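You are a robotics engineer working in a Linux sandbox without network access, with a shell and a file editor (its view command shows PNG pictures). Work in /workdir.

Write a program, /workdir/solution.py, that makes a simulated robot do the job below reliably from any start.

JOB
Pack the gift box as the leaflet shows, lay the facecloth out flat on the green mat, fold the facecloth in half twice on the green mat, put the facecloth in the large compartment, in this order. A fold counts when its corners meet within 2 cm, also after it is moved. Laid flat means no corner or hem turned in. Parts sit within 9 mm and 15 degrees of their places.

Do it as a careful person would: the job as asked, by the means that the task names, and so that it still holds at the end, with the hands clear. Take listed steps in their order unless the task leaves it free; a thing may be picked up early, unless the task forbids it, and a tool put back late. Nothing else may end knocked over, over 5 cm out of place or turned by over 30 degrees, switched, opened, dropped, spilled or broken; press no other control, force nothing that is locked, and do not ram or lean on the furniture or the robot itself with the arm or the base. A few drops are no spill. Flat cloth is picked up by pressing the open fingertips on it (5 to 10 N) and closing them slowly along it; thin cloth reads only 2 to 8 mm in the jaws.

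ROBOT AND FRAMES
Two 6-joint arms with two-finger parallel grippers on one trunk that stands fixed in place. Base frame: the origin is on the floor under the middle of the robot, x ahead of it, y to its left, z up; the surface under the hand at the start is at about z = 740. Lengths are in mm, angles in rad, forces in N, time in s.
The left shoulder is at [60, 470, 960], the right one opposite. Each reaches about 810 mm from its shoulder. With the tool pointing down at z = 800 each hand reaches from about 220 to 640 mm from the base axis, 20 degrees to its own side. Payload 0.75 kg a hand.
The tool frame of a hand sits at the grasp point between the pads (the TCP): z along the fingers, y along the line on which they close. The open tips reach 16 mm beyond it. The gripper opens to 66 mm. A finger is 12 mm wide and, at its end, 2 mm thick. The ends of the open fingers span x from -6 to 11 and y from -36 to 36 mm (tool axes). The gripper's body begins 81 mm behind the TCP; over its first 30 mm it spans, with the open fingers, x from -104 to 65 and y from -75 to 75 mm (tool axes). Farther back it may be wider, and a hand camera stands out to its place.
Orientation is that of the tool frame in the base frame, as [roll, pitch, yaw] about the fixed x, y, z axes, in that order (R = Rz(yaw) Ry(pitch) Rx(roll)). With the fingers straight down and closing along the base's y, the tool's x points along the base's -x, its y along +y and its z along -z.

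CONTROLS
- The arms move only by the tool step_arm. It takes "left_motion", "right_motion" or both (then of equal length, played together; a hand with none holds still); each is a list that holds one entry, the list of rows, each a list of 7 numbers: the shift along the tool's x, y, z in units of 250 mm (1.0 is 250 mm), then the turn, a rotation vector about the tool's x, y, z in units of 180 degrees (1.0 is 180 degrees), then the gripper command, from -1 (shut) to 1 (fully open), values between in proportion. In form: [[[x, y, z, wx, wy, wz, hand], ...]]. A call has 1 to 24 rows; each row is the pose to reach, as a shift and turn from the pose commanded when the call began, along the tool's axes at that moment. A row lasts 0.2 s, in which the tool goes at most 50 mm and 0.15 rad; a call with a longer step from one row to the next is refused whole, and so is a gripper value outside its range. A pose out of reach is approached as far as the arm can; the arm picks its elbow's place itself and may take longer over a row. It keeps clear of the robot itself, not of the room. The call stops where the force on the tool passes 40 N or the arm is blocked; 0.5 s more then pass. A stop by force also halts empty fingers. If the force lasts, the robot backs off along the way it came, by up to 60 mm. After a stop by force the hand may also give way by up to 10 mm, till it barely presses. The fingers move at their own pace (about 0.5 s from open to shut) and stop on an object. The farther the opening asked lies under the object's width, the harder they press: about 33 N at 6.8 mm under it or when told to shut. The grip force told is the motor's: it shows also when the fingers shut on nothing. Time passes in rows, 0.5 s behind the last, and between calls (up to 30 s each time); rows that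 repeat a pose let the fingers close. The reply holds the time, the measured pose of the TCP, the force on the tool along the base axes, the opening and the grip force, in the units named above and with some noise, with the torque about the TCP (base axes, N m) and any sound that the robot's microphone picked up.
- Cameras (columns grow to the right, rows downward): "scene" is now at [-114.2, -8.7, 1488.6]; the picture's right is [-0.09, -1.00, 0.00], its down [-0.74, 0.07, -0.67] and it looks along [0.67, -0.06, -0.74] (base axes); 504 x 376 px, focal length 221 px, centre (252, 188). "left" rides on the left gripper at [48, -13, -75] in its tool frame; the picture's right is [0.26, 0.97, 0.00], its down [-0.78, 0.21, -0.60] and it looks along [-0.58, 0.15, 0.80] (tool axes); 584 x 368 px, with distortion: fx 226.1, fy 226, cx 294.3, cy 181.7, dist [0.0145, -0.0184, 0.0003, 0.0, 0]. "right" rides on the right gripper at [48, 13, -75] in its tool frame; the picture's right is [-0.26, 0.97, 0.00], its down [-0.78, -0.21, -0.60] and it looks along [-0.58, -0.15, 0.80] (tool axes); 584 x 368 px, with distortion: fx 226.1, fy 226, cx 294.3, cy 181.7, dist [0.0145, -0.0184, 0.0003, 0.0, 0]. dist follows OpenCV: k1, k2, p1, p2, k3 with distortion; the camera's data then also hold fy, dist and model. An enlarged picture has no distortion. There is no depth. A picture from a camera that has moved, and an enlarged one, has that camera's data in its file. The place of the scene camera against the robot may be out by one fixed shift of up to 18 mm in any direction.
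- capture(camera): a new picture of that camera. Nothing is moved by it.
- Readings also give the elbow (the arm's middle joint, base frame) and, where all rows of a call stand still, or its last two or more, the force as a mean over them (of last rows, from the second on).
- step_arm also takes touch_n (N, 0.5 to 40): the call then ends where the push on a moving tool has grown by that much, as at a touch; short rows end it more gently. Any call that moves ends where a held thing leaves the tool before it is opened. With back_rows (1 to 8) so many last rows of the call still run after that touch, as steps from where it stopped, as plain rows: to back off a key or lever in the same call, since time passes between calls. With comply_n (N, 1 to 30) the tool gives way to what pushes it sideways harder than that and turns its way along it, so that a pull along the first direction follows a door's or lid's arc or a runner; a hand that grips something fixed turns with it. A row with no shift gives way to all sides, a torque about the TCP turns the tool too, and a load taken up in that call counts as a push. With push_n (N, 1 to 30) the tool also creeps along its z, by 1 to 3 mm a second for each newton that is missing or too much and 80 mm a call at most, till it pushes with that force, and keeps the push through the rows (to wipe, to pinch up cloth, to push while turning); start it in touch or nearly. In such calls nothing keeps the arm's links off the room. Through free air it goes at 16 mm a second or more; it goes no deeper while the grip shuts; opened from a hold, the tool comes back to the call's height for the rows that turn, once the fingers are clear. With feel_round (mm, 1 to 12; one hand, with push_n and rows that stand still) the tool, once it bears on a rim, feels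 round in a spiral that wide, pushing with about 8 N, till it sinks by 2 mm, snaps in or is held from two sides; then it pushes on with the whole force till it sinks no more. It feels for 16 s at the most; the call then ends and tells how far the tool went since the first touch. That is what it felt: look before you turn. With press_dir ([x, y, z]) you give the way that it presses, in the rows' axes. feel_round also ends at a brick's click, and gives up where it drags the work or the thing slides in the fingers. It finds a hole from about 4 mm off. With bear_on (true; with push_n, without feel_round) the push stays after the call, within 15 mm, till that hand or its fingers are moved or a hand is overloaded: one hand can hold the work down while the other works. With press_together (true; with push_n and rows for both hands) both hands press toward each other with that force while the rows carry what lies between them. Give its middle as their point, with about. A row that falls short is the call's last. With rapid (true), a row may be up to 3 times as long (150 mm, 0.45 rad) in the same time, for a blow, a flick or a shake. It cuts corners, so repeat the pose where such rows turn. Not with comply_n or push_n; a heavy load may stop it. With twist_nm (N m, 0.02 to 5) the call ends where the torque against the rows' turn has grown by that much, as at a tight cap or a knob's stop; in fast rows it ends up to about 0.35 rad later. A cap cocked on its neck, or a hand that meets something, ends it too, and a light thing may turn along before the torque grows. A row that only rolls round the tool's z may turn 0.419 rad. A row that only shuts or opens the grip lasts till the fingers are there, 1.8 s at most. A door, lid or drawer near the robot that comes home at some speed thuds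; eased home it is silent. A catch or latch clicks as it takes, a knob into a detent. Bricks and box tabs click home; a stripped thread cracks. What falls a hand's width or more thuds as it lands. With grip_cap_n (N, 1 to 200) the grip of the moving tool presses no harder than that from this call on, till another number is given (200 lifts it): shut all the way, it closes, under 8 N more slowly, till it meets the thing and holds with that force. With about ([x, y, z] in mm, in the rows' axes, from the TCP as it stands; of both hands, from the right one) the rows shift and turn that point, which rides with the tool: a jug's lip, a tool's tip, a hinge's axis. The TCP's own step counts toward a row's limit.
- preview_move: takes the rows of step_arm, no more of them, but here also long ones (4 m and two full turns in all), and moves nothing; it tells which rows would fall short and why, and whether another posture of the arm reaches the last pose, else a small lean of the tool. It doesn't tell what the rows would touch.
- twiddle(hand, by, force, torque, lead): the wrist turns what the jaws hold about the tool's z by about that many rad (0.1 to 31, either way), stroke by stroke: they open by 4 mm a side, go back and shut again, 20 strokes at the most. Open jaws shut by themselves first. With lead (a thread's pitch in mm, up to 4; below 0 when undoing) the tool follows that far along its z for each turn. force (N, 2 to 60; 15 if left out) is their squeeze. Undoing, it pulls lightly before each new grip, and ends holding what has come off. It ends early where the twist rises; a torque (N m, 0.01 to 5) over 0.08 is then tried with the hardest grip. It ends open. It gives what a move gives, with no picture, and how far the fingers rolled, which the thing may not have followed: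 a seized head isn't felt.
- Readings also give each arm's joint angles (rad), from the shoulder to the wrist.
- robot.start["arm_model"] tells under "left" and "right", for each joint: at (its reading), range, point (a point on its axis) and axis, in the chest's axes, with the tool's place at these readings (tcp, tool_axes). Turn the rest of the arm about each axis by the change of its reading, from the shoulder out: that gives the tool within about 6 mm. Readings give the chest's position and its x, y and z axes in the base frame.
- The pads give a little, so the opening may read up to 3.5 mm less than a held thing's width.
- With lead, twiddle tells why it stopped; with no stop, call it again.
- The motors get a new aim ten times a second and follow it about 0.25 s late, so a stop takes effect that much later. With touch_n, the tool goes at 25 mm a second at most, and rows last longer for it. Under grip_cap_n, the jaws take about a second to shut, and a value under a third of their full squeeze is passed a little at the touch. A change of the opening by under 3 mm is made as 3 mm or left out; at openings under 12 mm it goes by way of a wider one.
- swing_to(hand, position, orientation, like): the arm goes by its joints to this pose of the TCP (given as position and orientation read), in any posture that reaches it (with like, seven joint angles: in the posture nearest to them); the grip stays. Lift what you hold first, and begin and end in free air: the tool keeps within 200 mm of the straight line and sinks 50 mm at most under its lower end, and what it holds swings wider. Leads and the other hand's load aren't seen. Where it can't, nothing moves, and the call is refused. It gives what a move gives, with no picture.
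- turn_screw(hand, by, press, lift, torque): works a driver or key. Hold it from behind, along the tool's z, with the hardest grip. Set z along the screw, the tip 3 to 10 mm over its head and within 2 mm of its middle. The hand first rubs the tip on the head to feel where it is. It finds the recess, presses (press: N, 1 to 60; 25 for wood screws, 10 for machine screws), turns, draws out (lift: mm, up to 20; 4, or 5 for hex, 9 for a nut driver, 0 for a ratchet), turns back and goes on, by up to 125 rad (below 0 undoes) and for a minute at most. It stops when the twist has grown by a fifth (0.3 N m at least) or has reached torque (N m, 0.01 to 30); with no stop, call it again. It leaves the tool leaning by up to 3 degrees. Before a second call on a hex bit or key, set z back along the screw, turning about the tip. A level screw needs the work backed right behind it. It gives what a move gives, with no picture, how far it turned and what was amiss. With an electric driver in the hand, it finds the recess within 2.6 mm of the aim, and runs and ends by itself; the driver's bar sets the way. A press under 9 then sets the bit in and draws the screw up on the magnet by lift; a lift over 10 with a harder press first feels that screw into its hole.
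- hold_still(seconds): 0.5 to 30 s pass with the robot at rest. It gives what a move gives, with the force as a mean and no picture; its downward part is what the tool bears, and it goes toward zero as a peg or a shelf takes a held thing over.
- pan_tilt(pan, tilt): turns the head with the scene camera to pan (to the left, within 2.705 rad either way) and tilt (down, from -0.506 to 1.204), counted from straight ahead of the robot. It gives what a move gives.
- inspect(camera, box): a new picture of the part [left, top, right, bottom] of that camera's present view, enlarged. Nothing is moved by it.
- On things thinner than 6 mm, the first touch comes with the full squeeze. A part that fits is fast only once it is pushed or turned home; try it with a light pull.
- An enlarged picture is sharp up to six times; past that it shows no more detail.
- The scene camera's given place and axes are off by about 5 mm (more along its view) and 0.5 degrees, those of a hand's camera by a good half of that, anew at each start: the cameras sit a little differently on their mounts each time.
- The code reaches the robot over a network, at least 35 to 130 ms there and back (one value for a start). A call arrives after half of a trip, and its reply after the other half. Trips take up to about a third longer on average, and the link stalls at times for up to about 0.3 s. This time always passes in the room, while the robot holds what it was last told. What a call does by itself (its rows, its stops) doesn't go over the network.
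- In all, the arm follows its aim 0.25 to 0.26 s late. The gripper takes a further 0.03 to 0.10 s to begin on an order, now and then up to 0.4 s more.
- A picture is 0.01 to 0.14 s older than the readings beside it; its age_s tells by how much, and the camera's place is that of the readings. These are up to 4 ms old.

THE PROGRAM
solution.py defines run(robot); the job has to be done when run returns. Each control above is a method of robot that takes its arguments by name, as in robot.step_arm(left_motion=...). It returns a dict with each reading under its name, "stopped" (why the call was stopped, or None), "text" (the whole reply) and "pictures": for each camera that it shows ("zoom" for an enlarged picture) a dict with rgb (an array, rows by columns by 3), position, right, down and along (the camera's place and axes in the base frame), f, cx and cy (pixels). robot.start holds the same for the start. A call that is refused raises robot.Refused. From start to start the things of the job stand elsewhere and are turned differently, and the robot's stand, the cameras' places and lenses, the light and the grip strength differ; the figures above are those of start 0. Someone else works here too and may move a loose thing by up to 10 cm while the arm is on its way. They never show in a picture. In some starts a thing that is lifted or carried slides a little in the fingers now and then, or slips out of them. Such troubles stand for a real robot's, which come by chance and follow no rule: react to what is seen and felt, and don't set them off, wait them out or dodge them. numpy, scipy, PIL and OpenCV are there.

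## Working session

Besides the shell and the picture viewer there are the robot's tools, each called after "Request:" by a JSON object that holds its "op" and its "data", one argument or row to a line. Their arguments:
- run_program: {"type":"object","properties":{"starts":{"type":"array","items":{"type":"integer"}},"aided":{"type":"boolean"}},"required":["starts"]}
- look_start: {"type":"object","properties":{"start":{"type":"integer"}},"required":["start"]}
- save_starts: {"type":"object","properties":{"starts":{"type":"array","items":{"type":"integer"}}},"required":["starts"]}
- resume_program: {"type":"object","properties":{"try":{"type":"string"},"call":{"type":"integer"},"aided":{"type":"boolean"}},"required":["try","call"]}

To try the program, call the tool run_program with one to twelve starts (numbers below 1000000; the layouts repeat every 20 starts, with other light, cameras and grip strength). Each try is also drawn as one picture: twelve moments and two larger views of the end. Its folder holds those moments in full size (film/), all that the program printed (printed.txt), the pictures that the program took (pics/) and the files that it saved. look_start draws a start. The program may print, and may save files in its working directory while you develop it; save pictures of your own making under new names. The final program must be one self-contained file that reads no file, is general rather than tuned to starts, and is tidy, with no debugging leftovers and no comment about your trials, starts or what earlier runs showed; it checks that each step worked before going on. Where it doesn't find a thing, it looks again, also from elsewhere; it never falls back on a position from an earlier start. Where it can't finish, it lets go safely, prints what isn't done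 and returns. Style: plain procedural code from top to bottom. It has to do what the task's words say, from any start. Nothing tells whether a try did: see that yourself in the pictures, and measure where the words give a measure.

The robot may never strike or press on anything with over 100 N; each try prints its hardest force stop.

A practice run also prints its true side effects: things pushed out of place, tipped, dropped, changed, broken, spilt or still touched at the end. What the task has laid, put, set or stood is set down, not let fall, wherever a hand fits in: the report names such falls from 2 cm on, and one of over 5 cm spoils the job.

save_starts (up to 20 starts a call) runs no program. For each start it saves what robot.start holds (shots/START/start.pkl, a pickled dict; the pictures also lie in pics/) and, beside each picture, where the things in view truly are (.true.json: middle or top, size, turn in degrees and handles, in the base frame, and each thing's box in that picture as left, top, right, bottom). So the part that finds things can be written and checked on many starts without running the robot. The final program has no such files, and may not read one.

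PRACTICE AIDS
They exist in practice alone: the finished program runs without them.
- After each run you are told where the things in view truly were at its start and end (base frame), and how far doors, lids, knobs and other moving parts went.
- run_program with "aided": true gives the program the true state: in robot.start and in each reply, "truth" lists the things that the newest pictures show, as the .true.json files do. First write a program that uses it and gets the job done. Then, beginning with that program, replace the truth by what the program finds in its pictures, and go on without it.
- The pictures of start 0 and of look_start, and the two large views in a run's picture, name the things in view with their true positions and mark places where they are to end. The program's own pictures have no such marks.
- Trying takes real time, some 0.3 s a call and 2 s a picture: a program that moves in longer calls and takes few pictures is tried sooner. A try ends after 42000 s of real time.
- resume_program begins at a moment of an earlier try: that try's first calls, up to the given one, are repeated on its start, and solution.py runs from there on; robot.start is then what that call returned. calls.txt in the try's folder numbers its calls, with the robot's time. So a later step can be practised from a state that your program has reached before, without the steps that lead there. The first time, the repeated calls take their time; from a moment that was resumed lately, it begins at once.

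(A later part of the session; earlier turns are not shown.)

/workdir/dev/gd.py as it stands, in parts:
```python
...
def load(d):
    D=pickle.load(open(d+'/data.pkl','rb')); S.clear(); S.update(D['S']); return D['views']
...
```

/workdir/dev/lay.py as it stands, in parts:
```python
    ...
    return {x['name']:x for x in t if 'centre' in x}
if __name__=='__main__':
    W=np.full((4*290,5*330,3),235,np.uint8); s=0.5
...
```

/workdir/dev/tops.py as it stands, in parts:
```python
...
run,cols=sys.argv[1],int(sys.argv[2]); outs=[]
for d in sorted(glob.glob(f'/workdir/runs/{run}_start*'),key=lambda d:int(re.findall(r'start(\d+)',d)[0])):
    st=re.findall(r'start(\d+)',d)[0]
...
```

Request:
{"op": "run_program", "data": {
  "starts": [600,601,602,603,604,605,606,607,608,609,610,611],
  "aided": false
}}

```text
start 600: the program ran to its end; ended at 719 s after 410 calls; force stops 0; side effects: none; picture: runs/056_start600/film.png
truly, at the start (base frame, mm): gift box middle [451.0, -225.0, 760.0], turned -90.0 degrees; squid can middle [551.0, -403.0, 790.0], turned -120.0 degrees; meat loaf can middle [382.0, -421.0, 790.0], turned -83.0 degrees; bean can middle [462.0, -380.0, 790.0], turned 61.0 degrees; soap pack middle [494.0, -493.0, 790.0], turned -87.0 degrees; candle pack middle [337.0, -525.0, 801.0], turned -93.0 degrees; coffee pack middle [580.0, -493.0, 791.0], turned -88.0 degrees; biscuit pack middle [429.0, -528.0, 796.0], turned 3.0 degrees; facecloth middle [440.0, 68.0, 768.0], its own corners [[410.0, 137.0, 756.0], [469.0, 82.0, 746.0], [485.0, 137.0, 767.0], [342.0, -16.0, 747.0]], 21% lying open; green mat top [446.0, 97.0, 744.0], turned -89.0 degrees; large compartment top [384.0, -225.0, 743.0], turned -90.0 degrees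; gift goods board middle [451.0, -445.0, 743.0], turned -90.0 degrees; green mat middle [446.0, 97.0, 742.0], turned -89.0 degrees; gift leaflet middle [778.0, -134.0, 873.0], turned -95.0 degrees
truly, at the end (base frame, mm): gift box middle [451.0, -225.0, 760.0], turned -90.0 degrees; squid can middle [585.0, -156.0, 787.0], turned -106.0 degrees; meat loaf can middle [582.0, -224.0, 787.0], turned -53.0 degrees; bean can middle [586.0, -294.0, 787.0], turned 89.0 degrees; soap pack middle [516.0, -149.0, 787.0], turned -90.0 degrees; candle pack middle [519.0, -198.0, 798.0], turned 90.0 degrees; coffee pack middle [516.0, -249.0, 788.0], turned 89.0 degrees; biscuit pack middle [514.0, -299.0, 793.0], turned 90.0 degrees; facecloth middle [380.0, -211.0, 759.0], its own corners [[323.0, -295.0, 756.0], [322.0, -285.0, 751.0], [324.0, -280.0, 746.0], [321.0, -281.0, 763.0]], 25% lying open; green mat top [446.0, 97.0, 744.0], turned -89.0 degrees; large compartment top [384.0, -225.0, 743.0], turned -90.0 degrees; gift goods board middle [451.0, -445.0, 743.0], turned -90.0 degrees
The gift box is packed after 423 s.
The facecloth lies flat after 561 s.
Folded twice on the mat, its corners lie 13 mm apart.
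In the box, its corners lie 15 mm apart.
Done: the gift box is packed, and the facecloth lies in it, folded twice.

start 601: the program ran to its end; ended at 3202 s after 1884 calls; force stops 1, the hardest at 45 N; side effects: none; picture: runs/056_start601/film.png
truly, at the start (base frame, mm): gift box middle [451.0, -175.0, 760.0], turned -90.0 degrees; squid can middle [551.0, -353.0, 790.0], turned -120.0 degrees; meat loaf can middle [319.0, -369.0, 790.0], turned 129.0 degrees; bean can middle [417.0, -413.0, 790.0], turned 167.0 degrees; soap pack middle [513.0, -437.0, 790.0], turned 15.0 degrees; candle pack middle [455.0, -528.0, 795.0], turned -26.0 degrees; coffee pack middle [580.0, -443.0, 791.0], turned -88.0 degrees; biscuit pack middle [372.0, -530.0, 790.0], turned 26.0 degrees; facecloth middle [493.0, 79.0, 767.0], its own corners [[404.0, 138.0, 747.0], [523.0, 97.0, 746.0], [498.0, 157.0, 763.0], [429.0, -39.0, 747.0]], 24% lying open; green mat top [456.0, 135.0, 744.0], turned -90.0 degrees; large compartment top [384.0, -175.0, 743.0], turned -90.0 degrees; green mat middle [456.0, 135.0, 742.0], turned -90.0 degrees; brown duster middle [606.0, -597.0, 752.0], its own corners [[570.0, -537.0, 743.0], [561.0, -554.0, 745.0], [542.0, -556.0, 743.0], [558.0, -542.0, 760.0]], 30% lying open
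truly, at the end (base frame, mm): gift box middle [452.0, -174.0, 760.0], turned -90.0 degrees; squid can middle [588.0, -107.0, 787.0], turned -103.0 degrees; meat loaf can middle [587.0, -172.0, 787.0], turned 158.0 degrees; bean can middle [584.0, -243.0, 787.0], turned -164.0 degrees; soap pack middle [516.0, -99.0, 787.0], turned 90.0 degrees; candle pack middle [516.0, -148.0, 798.0], turned 90.0 degrees; coffee pack middle [516.0, -199.0, 788.0], turned 90.0 degrees; biscuit pack middle [515.0, -251.0, 793.0], turned 90.0 degrees; facecloth middle [369.0, -170.0, 755.0], its own corners [[296.0, -239.0, 753.0], [302.0, -235.0, 746.0], [305.0, -227.0, 765.0], [304.0, -243.0, 756.0]], 27% lying open; green mat top [456.0, 135.0, 744.0], turned -90.0 degrees; large compartment top [384.0, -174.0, 743.0], turned -90.0 degrees; gift goods board middle [451.0, -395.0, 743.0], turned -90.0 degrees
The gift box is packed after 445 s.
The facecloth lies flat after 944 s.
Folded twice on the mat, its corners lie 23 mm apart.
That is not good enough, so the facecloth is laid out anew.
The facecloth lies flat after 2332 s.
Folded twice on the mat, its corners lie 13 mm apart.
In the box, its corners lie inf mm apart.
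That is not good enough, so the facecloth is laid out anew.
The facecloth lies flat after 3045 s.
Folded twice on the mat, its corners lie 17 mm apart.
In the box, its corners lie 17 mm apart.
Done: the gift box is packed, and the facecloth lies in it, folded twice.

start 602: the program ran to its end; ended at 772 s after 433 calls; force stops 0; side effects: none; picture: runs/056_start602/film.png
truly, at the start (base frame, mm): gift box middle [501.0, -175.0, 760.0], turned -90.0 degrees; squid can middle [601.0, -353.0, 790.0], turned -120.0 degrees; meat loaf can middle [472.0, -520.0, 784.0], turned 63.0 degrees; bean can middle [501.0, -353.0, 790.0], turned -40.0 degrees; soap pack middle [476.0, -425.0, 790.0], turned 91.0 degrees; candle pack middle [372.0, -443.0, 801.0], turned -94.0 degrees; coffee pack middle [630.0, -443.0, 791.0], turned -88.0 degrees; biscuit pack middle [404.0, -361.0, 796.0], turned 4.0 degrees; facecloth middle [467.0, 132.0, 768.0], its own corners [[456.0, 203.0, 762.0], [502.0, 141.0, 746.0], [537.0, 180.0, 763.0], [342.0, 75.0, 754.0]], 22% lying open; green mat top [490.0, 136.0, 744.0], turned -92.0 degrees; large compartment top [434.0, -175.0, 743.0], turned -90.0 degrees; gift goods board middle [501.0, -395.0, 743.0], turned -90.0 degrees; green mat middle [490.0, 136.0, 742.0], turned -92.0 degrees
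truly, at the end (base frame, mm): gift box middle [502.0, -175.0, 760.0], turned -90.0 degrees; squid can middle [634.0, -107.0, 787.0], turned -46.0 degrees; meat loaf can middle [633.0, -176.0, 787.0], turned 96.0 degrees; bean can middle [633.0, -242.0, 787.0], turned -54.0 degrees; soap pack middle [566.0, -99.0, 787.0], turned 90.0 degrees; candle pack middle [568.0, -148.0, 798.0], turned -89.0 degrees; coffee pack middle [563.0, -199.0, 788.0], turned -90.0 degrees; biscuit pack middle [563.0, -252.0, 793.0], turned 90.0 degrees; facecloth middle [422.0, -166.0, 755.0], its own corners [[358.0, -241.0, 759.0], [353.0, -238.0, 755.0], [354.0, -233.0, 748.0], [357.0, -225.0, 764.0]], 26% lying open; green mat top [490.0, 136.0, 744.0], turned -92.0 degrees; large compartment top [434.0, -175.0, 743.0], turned -90.0 degrees
The gift box is packed after 476 s.
The facecloth lies flat after 612 s.
Folded twice on the mat, its corners lie 14 mm apart.
In the box, its corners lie 16 mm apart.
Done: the gift box is packed, and the facecloth lies in it, folded twice.

start 603: the program ran to its end; ended at 1542 s after 839 calls; force stops 0; side effects: none; picture: runs/056_start603/film.png
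truly, at the start (base frame, mm): gift box middle [501.0, -175.0, 760.0], turned -90.0 degrees; squid can middle [601.0, -353.0, 790.0], turned -120.0 degrees; meat loaf can middle [387.0, -356.0, 790.0], turned -44.0 degrees; bean can middle [501.0, -353.0, 790.0], turned -40.0 degrees; soap pack middle [473.0, -478.0, 790.0], turned -32.0 degrees; candle pack middle [369.0, -467.0, 801.0], turned -40.0 degrees; coffee pack middle [630.0, -443.0, 791.0], turned -88.0 degrees; biscuit pack middle [563.0, -525.0, 790.0], turned -93.0 degrees; facecloth middle [492.0, 94.0, 766.0], its own corners [[484.0, 163.0, 755.0], [526.0, 101.0, 746.0], [553.0, 146.0, 759.0], [365.0, 34.0, 751.0]], 23% lying open; green mat top [498.0, 132.0, 744.0], turned -89.0 degrees; large compartment top [434.0, -175.0, 743.0], turned -90.0 degrees; green mat middle [498.0, 132.0, 742.0], turned -89.0 degrees; gift goods board middle [501.0, -395.0, 743.0], turned -90.0 degrees
truly, at the end (base frame, mm): gift box middle [502.0, -175.0, 760.0], turned -90.0 degrees; squid can middle [635.0, -106.0, 787.0], turned -44.0 degrees; meat loaf can middle [636.0, -170.0, 787.0], turned -15.0 degrees; bean can middle [635.0, -240.0, 787.0], turned -25.0 degrees; soap pack middle [568.0, -99.0, 787.0], turned -90.0 degrees; candle pack middle [567.0, -149.0, 798.0], turned 90.0 degrees; coffee pack middle [566.0, -199.0, 788.0], turned -90.0 degrees; biscuit pack middle [565.0, -248.0, 793.0], turned -89.0 degrees; facecloth middle [427.0, -169.0, 755.0], its own corners [[359.0, -242.0, 759.0], [360.0, -226.0, 764.0], [365.0, -237.0, 746.0], [358.0, -242.0, 752.0]], 26% lying open; green mat top [498.0, 132.0, 744.0], turned -89.0 degrees; large compartment top [434.0, -175.0, 743.0], turned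 -90.0 degrees
The gift box is packed after 454 s.
The facecloth lies flat after 574 s.
Folded twice on the mat, its corners lie 17 mm apart.
In the box, its corners lie 19 mm apart.
That is not good enough, so the facecloth is laid out anew.
The facecloth lies flat after 1382 s.
Folded twice on the mat, its corners lie 15 mm apart.
In the box, its corners lie 16 mm apart.
Done: the gift box is packed, and the facecloth lies in it, folded twice.

start 604: the program ran to its end; ended at 1078 s after 611 calls; force stops 0; side effects: none; picture: runs/056_start604/film.png
truly, at the start (base frame, mm): gift box middle [451.0, -125.0, 760.0], turned -90.0 degrees; squid can middle [551.0, -303.0, 790.0], turned -120.0 degrees; meat loaf can middle [321.0, -382.0, 790.0], turned -97.0 degrees; bean can middle [451.0, -361.0, 790.0], turned -103.0 degrees; soap pack middle [364.0, -472.0, 784.0], turned -138.0 degrees; candle pack middle [472.0, -485.0, 795.0], turned -116.0 degrees; coffee pack middle [580.0, -393.0, 791.0], turned -88.0 degrees; biscuit pack middle [333.0, -298.0, 796.0], turned 78.0 degrees; facecloth middle [492.0, 129.0, 766.0], its own corners [[448.0, 185.0, 763.0], [521.0, 147.0, 746.0], [512.0, 199.0, 748.0], [418.0, 12.0, 748.0]], 23% lying open; green mat top [436.0, 188.0, 744.0], turned -90.0 degrees; large compartment top [384.0, -125.0, 743.0], turned -90.0 degrees; gift goods board middle [451.0, -345.0, 743.0], turned -90.0 degrees; green mat middle [436.0, 188.0, 742.0], turned -90.0 degrees
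truly, at the end (base frame, mm): gift box middle [452.0, -125.0, 760.0], turned -90.0 degrees; squid can middle [585.0, -55.0, 787.0], turned -78.0 degrees; meat loaf can middle [584.0, -125.0, 787.0], turned -82.0 degrees; bean can middle [585.0, -193.0, 787.0], turned -71.0 degrees; soap pack middle [517.0, -50.0, 787.0], turned -90.0 degrees; candle pack middle [514.0, -101.0, 798.0], turned -90.0 degrees; coffee pack middle [513.0, -150.0, 788.0], turned -91.0 degrees; biscuit pack middle [514.0, -199.0, 793.0], turned 91.0 degrees; facecloth middle [372.0, -118.0, 757.0], its own corners [[306.0, -192.0, 758.0], [305.0, -191.0, 752.0], [311.0, -187.0, 747.0], [306.0, -176.0, 767.0]], 26% lying open; green mat top [436.0, 188.0, 744.0], turned -90.0 degrees; large compartment top [384.0, -125.0, 743.0], turned -90.0 degrees
The gift box is packed after 418 s.
The facecloth lies flat after 566 s.
Folded twice on the mat, its corners lie 26 mm apart.
That is not good enough, so the facecloth is laid out anew.
The facecloth lies flat after 912 s.
Folded twice on the mat, its corners lie 13 mm apart.
In the box, its corners lie 16 mm apart.
Done: the gift box is packed, and the facecloth lies in it, folded twice.

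start 605: the program ran to its end; ended at 905 s after 554 calls; force stops 0; side effects: none; picture: runs/056_start605/film.png
truly, at the start (base frame, mm): gift box middle [451.0, -125.0, 760.0], turned -90.0 degrees; squid can middle [551.0, -303.0, 790.0], turned -120.0 degrees; meat loaf can middle [308.0, -327.0, 790.0], turned 1.0 degrees; bean can middle [451.0, -303.0, 790.0], turned -40.0 degrees; soap pack middle [407.0, -479.0, 784.0], turned -112.0 degrees; candle pack middle [321.0, -411.0, 801.0], turned -161.0 degrees; coffee pack middle [580.0, -393.0, 791.0], turned -88.0 degrees; biscuit pack middle [429.0, -384.0, 796.0], turned -68.0 degrees; facecloth middle [417.0, 147.0, 767.0], its own corners [[412.0, 219.0, 760.0], [452.0, 153.0, 746.0], [485.0, 192.0, 764.0], [286.0, 95.0, 751.0]], 22% lying open; green mat top [441.0, 228.0, 744.0], turned -93.0 degrees; large compartment top [384.0, -125.0, 743.0], turned -90.0 degrees; green mat middle [441.0, 228.0, 742.0], turned -93.0 degrees; gift goods board middle [451.0, -345.0, 743.0], turned -90.0 degrees
truly, at the end (base frame, mm): gift box middle [451.0, -125.0, 760.0], turned -90.0 degrees; squid can middle [583.0, -58.0, 787.0], turned -137.0 degrees; meat loaf can middle [584.0, -124.0, 787.0], turned 61.0 degrees; bean can middle [583.0, -192.0, 787.0], turned -25.0 degrees; soap pack middle [516.0, -47.0, 787.0], turned 90.0 degrees; candle pack middle [515.0, -100.0, 798.0], turned -90.0 degrees; coffee pack middle [514.0, -151.0, 788.0], turned -90.0 degrees; biscuit pack middle [515.0, -201.0, 793.0], turned -89.0 degrees; facecloth middle [375.0, -120.0, 757.0], its own corners [[314.0, -198.0, 751.0], [313.0, -194.0, 764.0], [311.0, -182.0, 767.0], [313.0,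 -192.0, 746.0]], 26% lying open; green mat top [441.0, 228.0, 744.0], turned -93.0 degrees; large compartment top [384.0, -125.0, 743.0], turned -90.0 degrees
The gift box is packed after 364 s.
The facecloth lies flat after 509 s.
That is not good enough, so the facecloth is laid out anew.
The facecloth lies flat after 751 s.
Folded twice on the mat, its corners lie 9 mm apart.
In the box, its corners lie 13 mm apart.
Done: the gift box is packed, and the facecloth lies in it, folded twice.

start 606: the program ran to its end; ended at 1272 s after 692 calls; force stops 0; side effects: none; picture: runs/056_start606/film.png
truly, at the start (base frame, mm): gift box middle [451.0, -125.0, 760.0], turned -90.0 degrees; squid can middle [551.0, -303.0, 790.0], turned -120.0 degrees; meat loaf can middle [364.0, -470.0, 784.0], turned -106.0 degrees; bean can middle [389.0, -292.0, 790.0], turned 150.0 degrees; soap pack middle [494.0, -393.0, 790.0], turned -87.0 degrees; candle pack middle [489.0, -478.0, 795.0], turned -122.0 degrees; coffee pack middle [580.0, -393.0, 791.0], turned -88.0 degrees; biscuit pack middle [369.0, -373.0, 796.0], turned 59.0 degrees; facecloth middle [462.0, 205.0, 766.0], its own corners [[454.0, 269.0, 768.0], [494.0, 210.0, 746.0], [510.0, 261.0, 751.0], [335.0, 153.0, 750.0]], 24% lying open; green mat top [438.0, 180.0, 744.0], turned -89.0 degrees; large compartment top [384.0, -125.0, 743.0], turned -90.0 degrees; gift goods board middle [451.0, -345.0, 743.0], turned -90.0 degrees; green mat middle [438.0, 180.0, 742.0], turned -89.0 degrees; brown duster middle [606.0, -547.0, 752.0], its own corners [[570.0, -487.0, 743.0], [561.0, -504.0, 745.0], [542.0, -506.0, 743.0], [558.0, -492.0, 760.0]], 30% lying open; gift leaflet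 middle [761.0, -2.0, 873.0], turned -92.0 degrees
truly, at the end (base frame, mm): gift box middle [451.0, -125.0, 760.0], turned -90.0 degrees; squid can middle [584.0, -56.0, 787.0], turned -88.0 degrees; meat loaf can middle [584.0, -125.0, 787.0], turned -55.0 degrees; bean can middle [583.0, -190.0, 787.0], turned 168.0 degrees; soap pack middle [517.0, -48.0, 787.0], turned 90.0 degrees; candle pack middle [517.0, -98.0, 798.0], turned -91.0 degrees; coffee pack middle [515.0, -151.0, 788.0], turned -91.0 degrees; biscuit pack middle [513.0, -202.0, 793.0], turned 89.0 degrees; facecloth middle [373.0, -124.0, 755.0], its own corners [[310.0, -201.0, 752.0], [313.0, -198.0, 765.0], [310.0, -189.0, 766.0], [312.0, -193.0, 746.0]], 26% lying open; green mat top [438.0, 180.0, 744.0], turned -89.0 degrees; large compartment top [384.0, -125.0, 743.0], turned -90.0 degrees
The gift box is packed after 483 s.
The facecloth lies flat after 624 s.
Folded twice on the mat, its corners lie 57 mm apart.
That is not good enough, so the facecloth is laid out anew.
The facecloth lies flat after 1103 s.
Folded twice on the mat, its corners lie 8 mm apart.
In the box, its corners lie 12 mm apart.
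Done: the gift box is packed, and the facecloth lies in it, folded twice.

start 607: the program ran to its end; ended at 729 s after 417 calls; force stops 0; side effects: none; picture: runs/056_start607/film.png
truly, at the start (base frame, mm): gift box middle [501.0, -175.0, 760.0], turned -90.0 degrees; squid can middle [601.0, -353.0, 790.0], turned -120.0 degrees; meat loaf can middle [550.0, -527.0, 784.0], turned -126.0 degrees; bean can middle [396.0, -334.0, 790.0], turned -123.0 degrees; soap pack middle [439.0, -534.0, 784.0], turned 107.0 degrees; candle pack middle [391.0, -433.0, 801.0], turned 25.0 degrees; coffee pack middle [573.0, -441.0, 791.0], turned -72.0 degrees; biscuit pack middle [479.0, -389.0, 796.0], turned -159.0 degrees; facecloth middle [500.0, 152.0, 766.0], its own corners [[490.0, 221.0, 760.0], [535.0, 159.0, 746.0], [559.0, 206.0, 756.0], [373.0, 95.0, 753.0]], 23% lying open; green mat top [498.0, 136.0, 744.0], turned -91.0 degrees; large compartment top [434.0, -175.0, 743.0], turned -90.0 degrees; green mat middle [498.0, 136.0, 742.0], turned -91.0 degrees; gift goods board middle [501.0, -395.0, 743.0], turned -90.0 degrees
truly, at the end (base frame, mm): gift box middle [501.0, -175.0, 760.0], turned -90.0 degrees; squid can middle [633.0, -108.0, 787.0], turned -31.0 degrees; meat loaf can middle [635.0, -173.0, 787.0], turned -95.0 degrees; bean can middle [635.0, -241.0, 787.0], turned -139.0 degrees; soap pack middle [567.0, -98.0, 787.0], turned 91.0 degrees; candle pack middle [568.0, -149.0, 798.0], turned -89.0 degrees; coffee pack middle [565.0, -200.0, 788.0], turned 90.0 degrees; biscuit pack middle [566.0, -251.0, 793.0], turned -90.0 degrees; facecloth middle [427.0, -169.0, 755.0], its own corners [[362.0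, -242.0, 757.0], [360.0, -238.0, 751.0], [358.0, -235.0, 746.0], [362.0, -226.0, 764.0]], 26% lying open; green mat top [498.0, 136.0, 744.0], turned -91.0 degrees; large compartment top [434.0, -175.0, 743.0], turned -90.0 degrees
The gift box is packed after 427 s.
The facecloth lies flat after 561 s.
Folded twice on the mat, its corners lie 15 mm apart.
In the box, its corners lie 17 mm apart.
Done: the gift box is packed, and the facecloth lies in it, folded twice.

start 608: the program ran to its end; ended at 2837 s after 1672 calls; force stops 1, the hardest at 40 N; side effects: none; picture: runs/056_start608/film.png
truly, at the start (base frame, mm): gift box middle [451.0, -225.0, 760.0], turned -90.0 degrees; squid can middle [516.0, -382.0, 790.0], turned 160.0 degrees; meat loaf can middle [320.0, -400.0, 790.0], turned 6.0 degrees; bean can middle [396.0, -422.0, 790.0], turned -9.0 degrees; soap pack middle [484.0, -496.0, 790.0], turned 111.0 degrees; candle pack middle [405.0, -503.0, 801.0], turned 89.0 degrees; coffee pack middle [580.0, -493.0, 791.0], turned -88.0 degrees; biscuit pack middle [500.0, -577.0, 790.0], turned 83.0 degrees; facecloth middle [531.0, 82.0, 766.0], its own corners [[522.0, 150.0, 763.0], [565.0, 90.0, 746.0], [597.0, 130.0, 759.0], [409.0, 15.0, 751.0]], 23% lying open; green mat top [440.0, 92.0, 744.0], turned -88.0 degrees; large compartment top [384.0, -225.0, 743.0], turned -90.0 degrees; green mat middle [440.0, 92.0, 742.0], turned -88.0 degrees; gift goods board middle [451.0, -445.0, 743.0], turned -90.0 degrees; brown duster middle [606.0, -647.0, 752.0], its own corners [[570.0, -587.0, 743.0], [561.0, -604.0, 745.0], [542.0, -606.0, 743.0], [558.0, -592.0, 760.0]], 30% lying open; gift leaflet middle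 [770.0, -136.0, 873.0], turned -90.0 degrees
truly, at the end (base frame, mm): gift box middle [452.0, -224.0, 760.0], turned -90.0 degrees; squid can middle [584.0, -155.0, 787.0], turned 176.0 degrees; meat loaf can middle [585.0, -225.0, 787.0], turned 36.0 degrees; bean can middle [582.0, -295.0, 787.0], turned -10.0 degrees; soap pack middle [515.0, -148.0, 787.0], turned 90.0 degrees; candle pack middle [518.0, -198.0, 798.0], turned -90.0 degrees; coffee pack middle [515.0, -250.0, 788.0], turned 89.0 degrees; biscuit pack middle [515.0, -300.0, 793.0], turned 91.0 degrees; facecloth middle [371.0, -206.0, 755.0], its own corners [[303.0, -280.0, 758.0], [307.0, -268.0, 763.0], [310.0, -271.0, 746.0], [302.0, -277.0, 752.0]], 26% lying open; green mat top [441.0, 92.0, 744.0], turned -88.0 degrees; large compartment top [384.0, -224.0, 743.0], turned -90.0 degrees; gift goods board middle [451.0, -445.0, 743.0], turned -90.0 degrees
The gift box is packed after 456 s.
The facecloth lies flat after 592 s.
Folded twice on the mat, its corners lie 13 mm apart.
In the box, its corners lie 26 mm apart.
That is not good enough, so the facecloth is laid out anew.
The facecloth lies flat after 1178 s.
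Folded twice on the mat, its corners lie 16 mm apart.
In the box, its corners lie 18 mm apart.
That is not good enough, so the facecloth is laid out anew.
The facecloth lies flat after 2254 s.
Folded twice on the mat, its corners lie 18 mm apart.
That is not good enough, so the facecloth is laid out anew.
The facecloth lies flat after 2670 s.
Folded twice on the mat, its corners lie 9 mm apart.
In the box, its corners lie 13 mm apart.
Done: the gift box is packed, and the facecloth lies in it, folded twice.

start 609: the program ran to its end; ended at 817 s after 428 calls; force stops 0; side effects: none; picture: runs/056_start609/film.png
truly, at the start (base frame, mm): gift box middle [401.0, -175.0, 760.0], turned -90.0 degrees; squid can middle [501.0, -353.0, 790.0], turned -120.0 degrees; meat loaf can middle [272.0, -325.0, 790.0], turned -175.0 degrees; bean can middle [386.0, -380.0, 790.0], turned -20.0 degrees; soap pack middle [437.0, -535.0, 784.0], turned 8.0 degrees; candle pack middle [353.0, -514.0, 795.0], turned -172.0 degrees; coffee pack middle [530.0, -443.0, 791.0], turned -88.0 degrees; biscuit pack middle [262.0, -558.0, 759.0], turned -95.0 degrees; facecloth middle [463.0, 122.0, 767.0], its own corners [[446.0, 191.0, 763.0], [494.0, 133.0, 746.0], [527.0, 173.0, 762.0], [343.0, 57.0, 753.0]], 22% lying open; green mat top [390.0, 136.0, 744.0], turned -91.0 degrees; large compartment top [334.0, -175.0, 743.0], turned -90.0 degrees; gift goods board middle [401.0, -395.0, 743.0], turned -90.0 degrees; green mat middle [390.0, 136.0, 742.0], turned -91.0 degrees; brown duster middle [556.0, -597.0, 752.0], its own corners [[520.0, -537.0, 743.0], [511.0, -554.0, 745.0], [492.0, -556.0, 743.0], [508.0, -542.0, 760.0]], 30% lying open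; gift leaflet middle [729.0, -71.0, 873.0], turned -100.0 degrees; yellow lead middle [817.0, -351.0, 749.0]
truly, at the end (base frame, mm): gift box middle [402.0, -175.0, 760.0], turned -90.0 degrees; squid can middle [536.0, -105.0, 787.0], turned -87.0 degrees; meat loaf can middle [534.0, -175.0, 787.0], turned -161.0 degrees; bean can middle [533.0, -242.0, 787.0], turned 8.0 degrees; soap pack middle [466.0, -98.0, 787.0], turned 90.0 degrees; candle pack middle [467.0, -149.0, 798.0], turned -90.0 degrees; coffee pack middle [466.0, -199.0, 788.0], turned -91.0 degrees; biscuit pack middle [467.0, -251.0, 793.0], turned 91.0 degrees; facecloth middle [325.0, -169.0, 755.0], its own corners [[257.0, -241.0, 757.0], [253.0, -236.0, 753.0], [251.0, -229.0, 748.0], [259.0, -228.0, 765.0]], 26% lying open; green mat top [390.0, 136.0, 744.0], turned -91.0 degrees; large compartment top [334.0, -175.0, 743.0], turned -90.0 degrees; gift goods board middle [401.0, -395.0, 743.0], turned -90.0 degrees
The gift box is packed after 479 s.
The facecloth lies flat after 645 s.
Folded twice on the mat, its corners lie 14 mm apart.
In the box, its corners lie 14 mm apart.
Done: the gift box is packed, and the facecloth lies in it, folded twice.

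start 610: the program ran to its end; ended at 935 s after 520 calls; force stops 0; side effects: none; picture: runs/056_start610/film.png
truly, at the start (base frame, mm): gift box middle [467.0, -223.0, 760.0], turned -91.0 degrees; squid can middle [551.0, -403.0, 790.0], turned -120.0 degrees; meat loaf can middle [312.0, -382.0, 790.0], turned 175.0 degrees; bean can middle [451.0, -403.0, 790.0], turned -40.0 degrees; soap pack middle [494.0, -493.0, 790.0], turned -87.0 degrees; candle pack middle [460.0, -561.0, 797.0], turned -82.0 degrees; coffee pack middle [580.0, -493.0, 791.0], turned -88.0 degrees; biscuit pack middle [372.0, -491.0, 796.0], turned -179.0 degrees; facecloth middle [414.0, 87.0, 767.0], its own corners [[410.0, 158.0, 755.0], [448.0, 91.0, 746.0], [476.0, 132.0, 759.0], [290.0, 39.0, 748.0]], 22% lying open; green mat top [450.0, 83.0, 744.0], turned -91.0 degrees; large compartment top [399.0, -222.0, 743.0], turned -91.0 degrees; green mat middle [450.0, 83.0, 742.0], turned -91.0 degrees; gift goods board middle [451.0, -445.0, 743.0], turned -90.0 degrees; gift leaflet middle [764.0, -113.0, 873.0], turned -94.0 degrees; brown duster middle [606.0, -647.0, 752.0], its own corners [[570.0, -587.0, 743.0], [561.0, -604.0, 745.0], [542.0, -606.0, 743.0], [558.0, -592.0, 760.0]], 30% lying open
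truly, at the end (base frame, mm): gift box middle [467.0, -223.0, 760.0], turned -91.0 degrees; squid can middle [604.0, -156.0, 787.0], turned -89.0 degrees; meat loaf can middle [601.0, -226.0, 787.0], turned -156.0 degrees; bean can middle [599.0, -294.0, 787.0], turned -15.0 degrees; soap pack middle [536.0, -147.0, 787.0], turned -91.0 degrees; candle pack middle [533.0, -199.0, 798.0], turned 88.0 degrees; coffee pack middle [530.0, -250.0, 788.0], turned 88.0 degrees; biscuit pack middle [530.0, -300.0, 793.0], turned -93.0 degrees; facecloth middle [395.0, -213.0, 756.0], its own corners [[337.0, -279.0, 746.0], [331.0, -287.0, 749.0], [329.0, -288.0, 756.0], [328.0, -273.0, 761.0]], 27% lying open; green mat top [450.0, 83.0, 744.0], turned -91.0 degrees; large compartment top [400.0, -221.0, 743.0], turned -91.0 degrees; gift goods board middle [451.0, -445.0, 743.0], turned -90.0 degrees
The gift box is packed after 473 s.
The facecloth lies flat after 774 s.
Folded twice on the mat, its corners lie 13 mm apart.
In the box, its corners lie 15 mm apart.
Done: the gift box is packed, and the facecloth lies in it, folded twice.

start 611: the program ran to its end; ended at 906 s after 472 calls; force stops 0; side effects: none; picture: runs/056_start611/film.png
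truly, at the start (base frame, mm): gift box middle [473.0, -223.0, 760.0], turned -90.0 degrees; squid can middle [551.0, -403.0, 790.0], turned -120.0 degrees; meat loaf can middle [357.0, -464.0, 790.0], turned -12.0 degrees; bean can middle [334.0, -381.0, 790.0], turned -2.0 degrees; soap pack middle [441.0, -484.0, 790.0], turned -125.0 degrees; candle pack middle [319.0, -574.0, 795.0], turned -165.0 degrees; coffee pack middle [580.0, -493.0, 791.0], turned -88.0 degrees; biscuit pack middle [419.0, -579.0, 790.0], turned -169.0 degrees; facecloth middle [409.0, 73.0, 764.0], its own corners [[402.0, 159.0, 758.0], [446.0, 90.0, 746.0], [501.0, 20.0, 747.0], [296.0, 36.0, 747.0]], 28% lying open; green mat top [451.0, 93.0, 744.0], turned -89.0 degrees; large compartment top [406.0, -223.0, 743.0], turned -90.0 degrees; green mat middle [451.0, 93.0, 742.0], turned -89.0 degrees; gift goods board middle [451.0, -445.0, 743.0], turned -90.0 degrees; gift leaflet middle [773.0, -115.0, 873.0], turned -87.0 degrees
truly, at the end (base frame, mm): gift box middle [474.0, -223.0, 760.0], turned -90.0 degrees; squid can middle [606.0, -154.0, 787.0], turned -90.0 degrees; meat loaf can middle [607.0, -220.0, 787.0], turned 33.0 degrees; bean can middle [608.0, -289.0, 787.0], turned 33.0 degrees; soap pack middle [538.0, -145.0, 787.0], turned -89.0 degrees; candle pack middle [537.0, -198.0, 798.0], turned -90.0 degrees; coffee pack middle [540.0, -247.0, 788.0], turned 89.0 degrees; biscuit pack middle [538.0, -297.0, 793.0], turned -89.0 degrees; facecloth middle [401.0, -215.0, 756.0], its own corners [[340.0, -291.0, 756.0], [335.0, -288.0, 752.0], [332.0, -278.0, 746.0], [343.0, -275.0, 772.0]], 26% lying open; green mat top [451.0, 93.0, 744.0], turned -89.0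 degrees; large compartment top [406.0, -223.0, 743.0], turned -90.0 degrees; gift goods board middle [451.0, -445.0, 743.0], turned -90.0 degrees
The gift box is packed after 582 s.
The facecloth lies flat after 743 s.
Folded twice on the mat, its corners lie 17 mm apart.
In the box, its corners lie 15 mm apart.
Done: the gift box is packed, and the facecloth lies in it, folded twice.
```

```bash
cd /workdir; ls runs/056_start600 runs/056_start600/film; cat > /tmp/j.py <<'EOF'
import numpy as np
from scipy.spatial.distance import pdist
C={600:[[323,-295,756],[322,-285,751],[324,-280,746],[321,-281,763]],
601:[[296,-239,753],[302,-235,746],[305,-227,765],[304,-243,756]],
602:[[358,-241,759],[353,-238,755],[354,-233,748],[357,-225,764]],
603:[[359,-242,759],[360,-226,764],[365,-237,746],[358,-242,752]],
604:[[306,-192,758],[305,-191,752],[311,-187,747],[306,-176,767]],
605:[[314,-198,751],[313,-194,764],[311,-182,767],[313,-192,746]],
606:[[310,-201,752],[313,-198,765],[310,-189,766],[312,-193,746]],
607:[[362,-242,757],[360,-238,751],[358,-235,746],[362,-226,764]],
608:[[303,-280,758],[307,-268,763],[310,-271,746],[302,-277,752]],
609:[[257,-241,757],[253,-236,753],[251,-229,748],[259,-228,765]],
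610:[[337,-279,746],[331,-287,749],[329,-288,756],[328,-273,761]],
611:[[340,-291,756],[335,-288,752],[332,-278,746],[343,-275,772]]}
for k,c in C.items():
    c=np.array(c,float); c=c[np.argsort(c[:,2])]
    print(k,'xy %.1f'%pdist(c[:,:2]).max(),'3d %.1f'%pdist(c).max(), np.round(pdist(c),0))
EOF
python3 /tmp/j.py
```

```text
runs/056_start600:
calls.txt
film
film.png
pics
printed.txt
solution.py

runs/056_start600/film:
00_0s.png
01_19s.png
02_51s.png
03_110s.png
04_158s.png
05_211s.png
06_256s.png
07_321s.png
08_396s.png
09_496s.png
10_613s.png
11_719s.png
600 xy 15.0 3d 18.1 [ 7. 18. 17. 11. 13. 16.]
601 xy 16.0 3d 20.8 [10. 13. 21.  9. 19. 18.]
602 xy 16.0 3d 18.1 [ 9. 14. 18.  7. 16. 17.]
603 xy 16.1 3d 21.7 [10. 15. 22.  7. 20. 17.]
604 xy 16.0 3d 23.4 [ 9. 13. 23.  6. 21. 18.]
605 xy 16.3 3d 23.3 [ 8. 18. 23. 14. 23. 13.]
606 xy 12.0 3d 20.5 [10. 20. 20. 14. 18. 10.]
607 xy 16.0 3d 20.5 [ 6. 14. 21.  7. 18. 17.]
608 xy 12.6 3d 17.5 [12. 17. 18.  7. 15. 14.]
609 xy 13.4 3d 18.8 [ 9. 16. 19.  8. 16. 15.]
610 xy 15.0 3d 18.7 [10. 16. 18.  7. 19. 16.]
611 xy 16.3 3d 28.4 [12. 18. 28.  7. 25. 23.]
```

View /workdir/runs/056_start600/film.png

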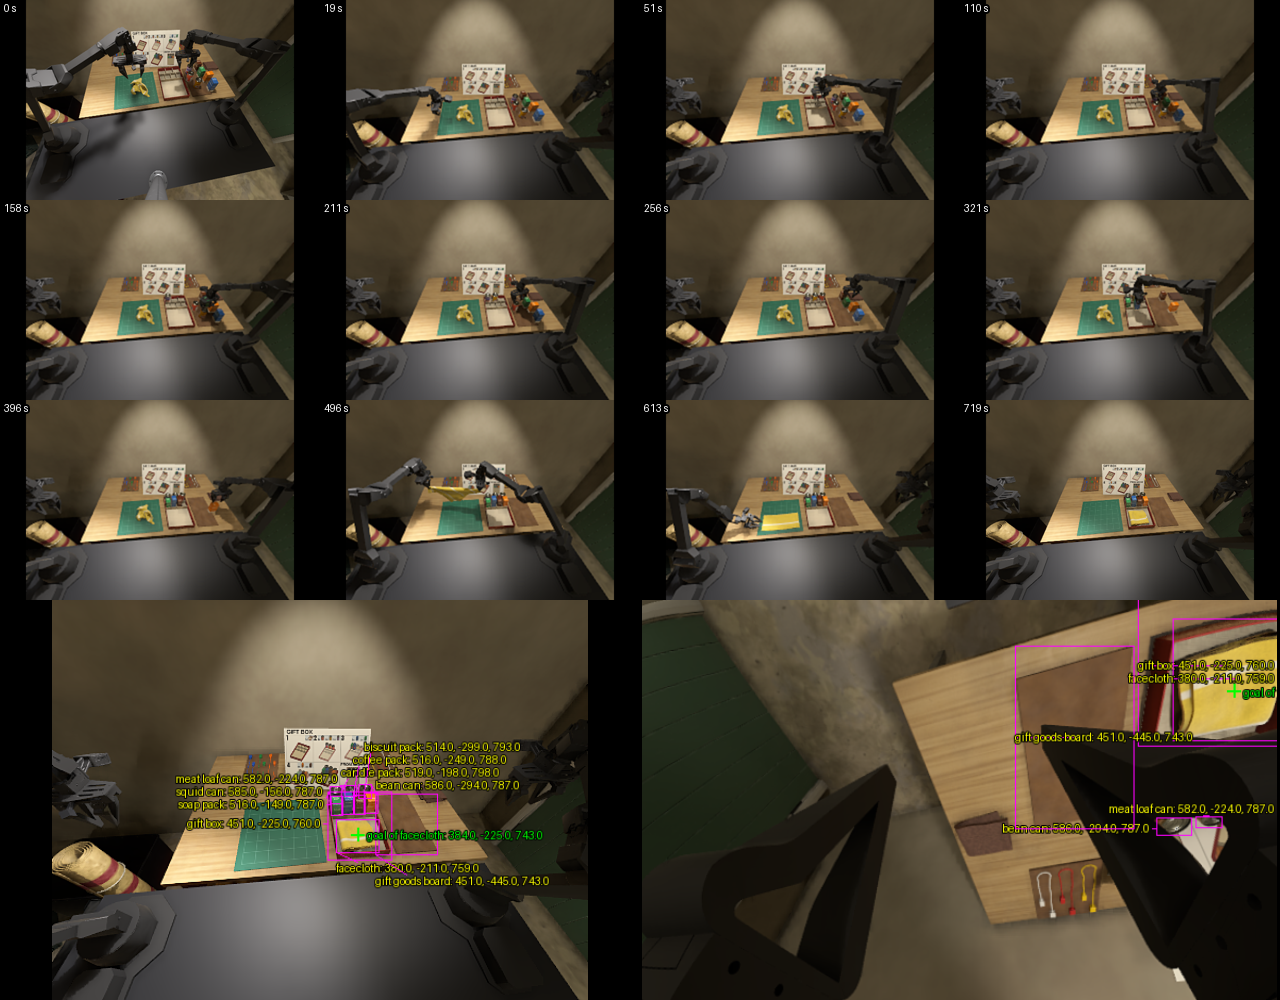

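```bash
cd /workdir; ls runs/056_start600/pics | tail -12; ls runs/056_start600/pics | wc -l; tail -5 runs/056_start600/calls.txt; grep -c "inspect\|capture" runs/056_start600/calls.txt; cat runs/056_start600/pics/$(ls runs/056_start600/pics | grep json | tail -1) | head -c 600; du -sh runs; df -h /workdir | tail -1
```

```text
434_zoom.json
434_zoom.png
442_zoom.json
442_zoom.png
443_zoom.json
443_zoom.png
445_zoom.json
445_zoom.png
447_zoom.json
447_zoom.png
449_zoom.json
449_zoom.png
282
406 713.4 s step_arm
407 713.4 s inspect
408 715.0 s step_arm
409 715.1 s inspect
410 718.8 s step_arm
138
{"position": [284.0, -374.0, 935.0], "right": [-0.7765, 0.5917, 0.2165], "down": [0.51, 0.3883, 0.7675], "along": [0.3701, 0.7063, -0.6034], "f": 657.5, "cx": 336.3, "cy": 484.7, "age_s": 0.024}16G	runs
/dev/vda        252G   18G   64G  22% /
```

```bash
cd /workdir; cat > dev/fin.py <<'EOF'
"""sheet of the last flat / strip / packet / boxed views of final-program runs: fin.py run [starts]"""
import sys,glob,re,json,os
import numpy as np, cv2
run=sys.argv[1]; want=sys.argv[2:]
rows=[]
def pics(d):
    calls=[l.split() for l in open(d+'/calls.txt') if re.search('inspect|capture',l)]
    ps=[p for p in sorted(glob.glob(d+'/pics/*.png'),key=lambda p:int(os.path.basename(p).split('_')[0])) if not os.path.basename(p).startswith('000')]
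    return [(int(c[0]),float(c[1]),p,json.load(open(p[:-4]+'.json'))) for c,p in zip(calls,ps)]
if __name__=='__main__':
  tiles=[]
  for d in sorted(glob.glob(f'runs/{run}_start*')):
    st=d.split('start')[1]
    if want and st not in want: continue
    t=[float(x) for x in re.findall(r'lies flat after (\d+)',open(d+'/printed.txt').read())]
    if not t: continue
    P=pics(d); head=[p for p in P if p[3]['position'][2]>1300]
    flat=min(head,key=lambda p:abs(p[1]-t[-1]) + 1e-3*(-p[0]))
    flat=[p for p in head if abs(p[1]-t[-1])<1.2][-1]
    def tile(p,w=315,h=230):
        im=cv2.imread(p[2]); s=min(w/im.shape[1],h/im.shape[0]); im=cv2.resize(im,None,fx=s,fy=s,interpolation=cv2.INTER_AREA)
        o=np.zeros((h,w,3),np.uint8); o[:im.shape[0],:im.shape[1]]=im[:h,:w]; cv2.putText(o,f'{st} {p[1]:.0f}s',(3,14),0,0.5,(255,255,255),1); return o
    tiles.append((tile(flat,470,330),tile(head[-1],470,330)))
  for k,name in enumerate('ab'):
    T=[t[k] for t in tiles]
    while len(T)%4: T.append(np.zeros_like(T[0]))
    cv2.imwrite(f'v/{name}.png',np.vstack([np.hstack(T[i:i+4]) for i in range(0,len(T),4)]))
EOF
rm -f v/a.png v/b.png; python3 dev/fin.py 056
```

```text
(no output)
```

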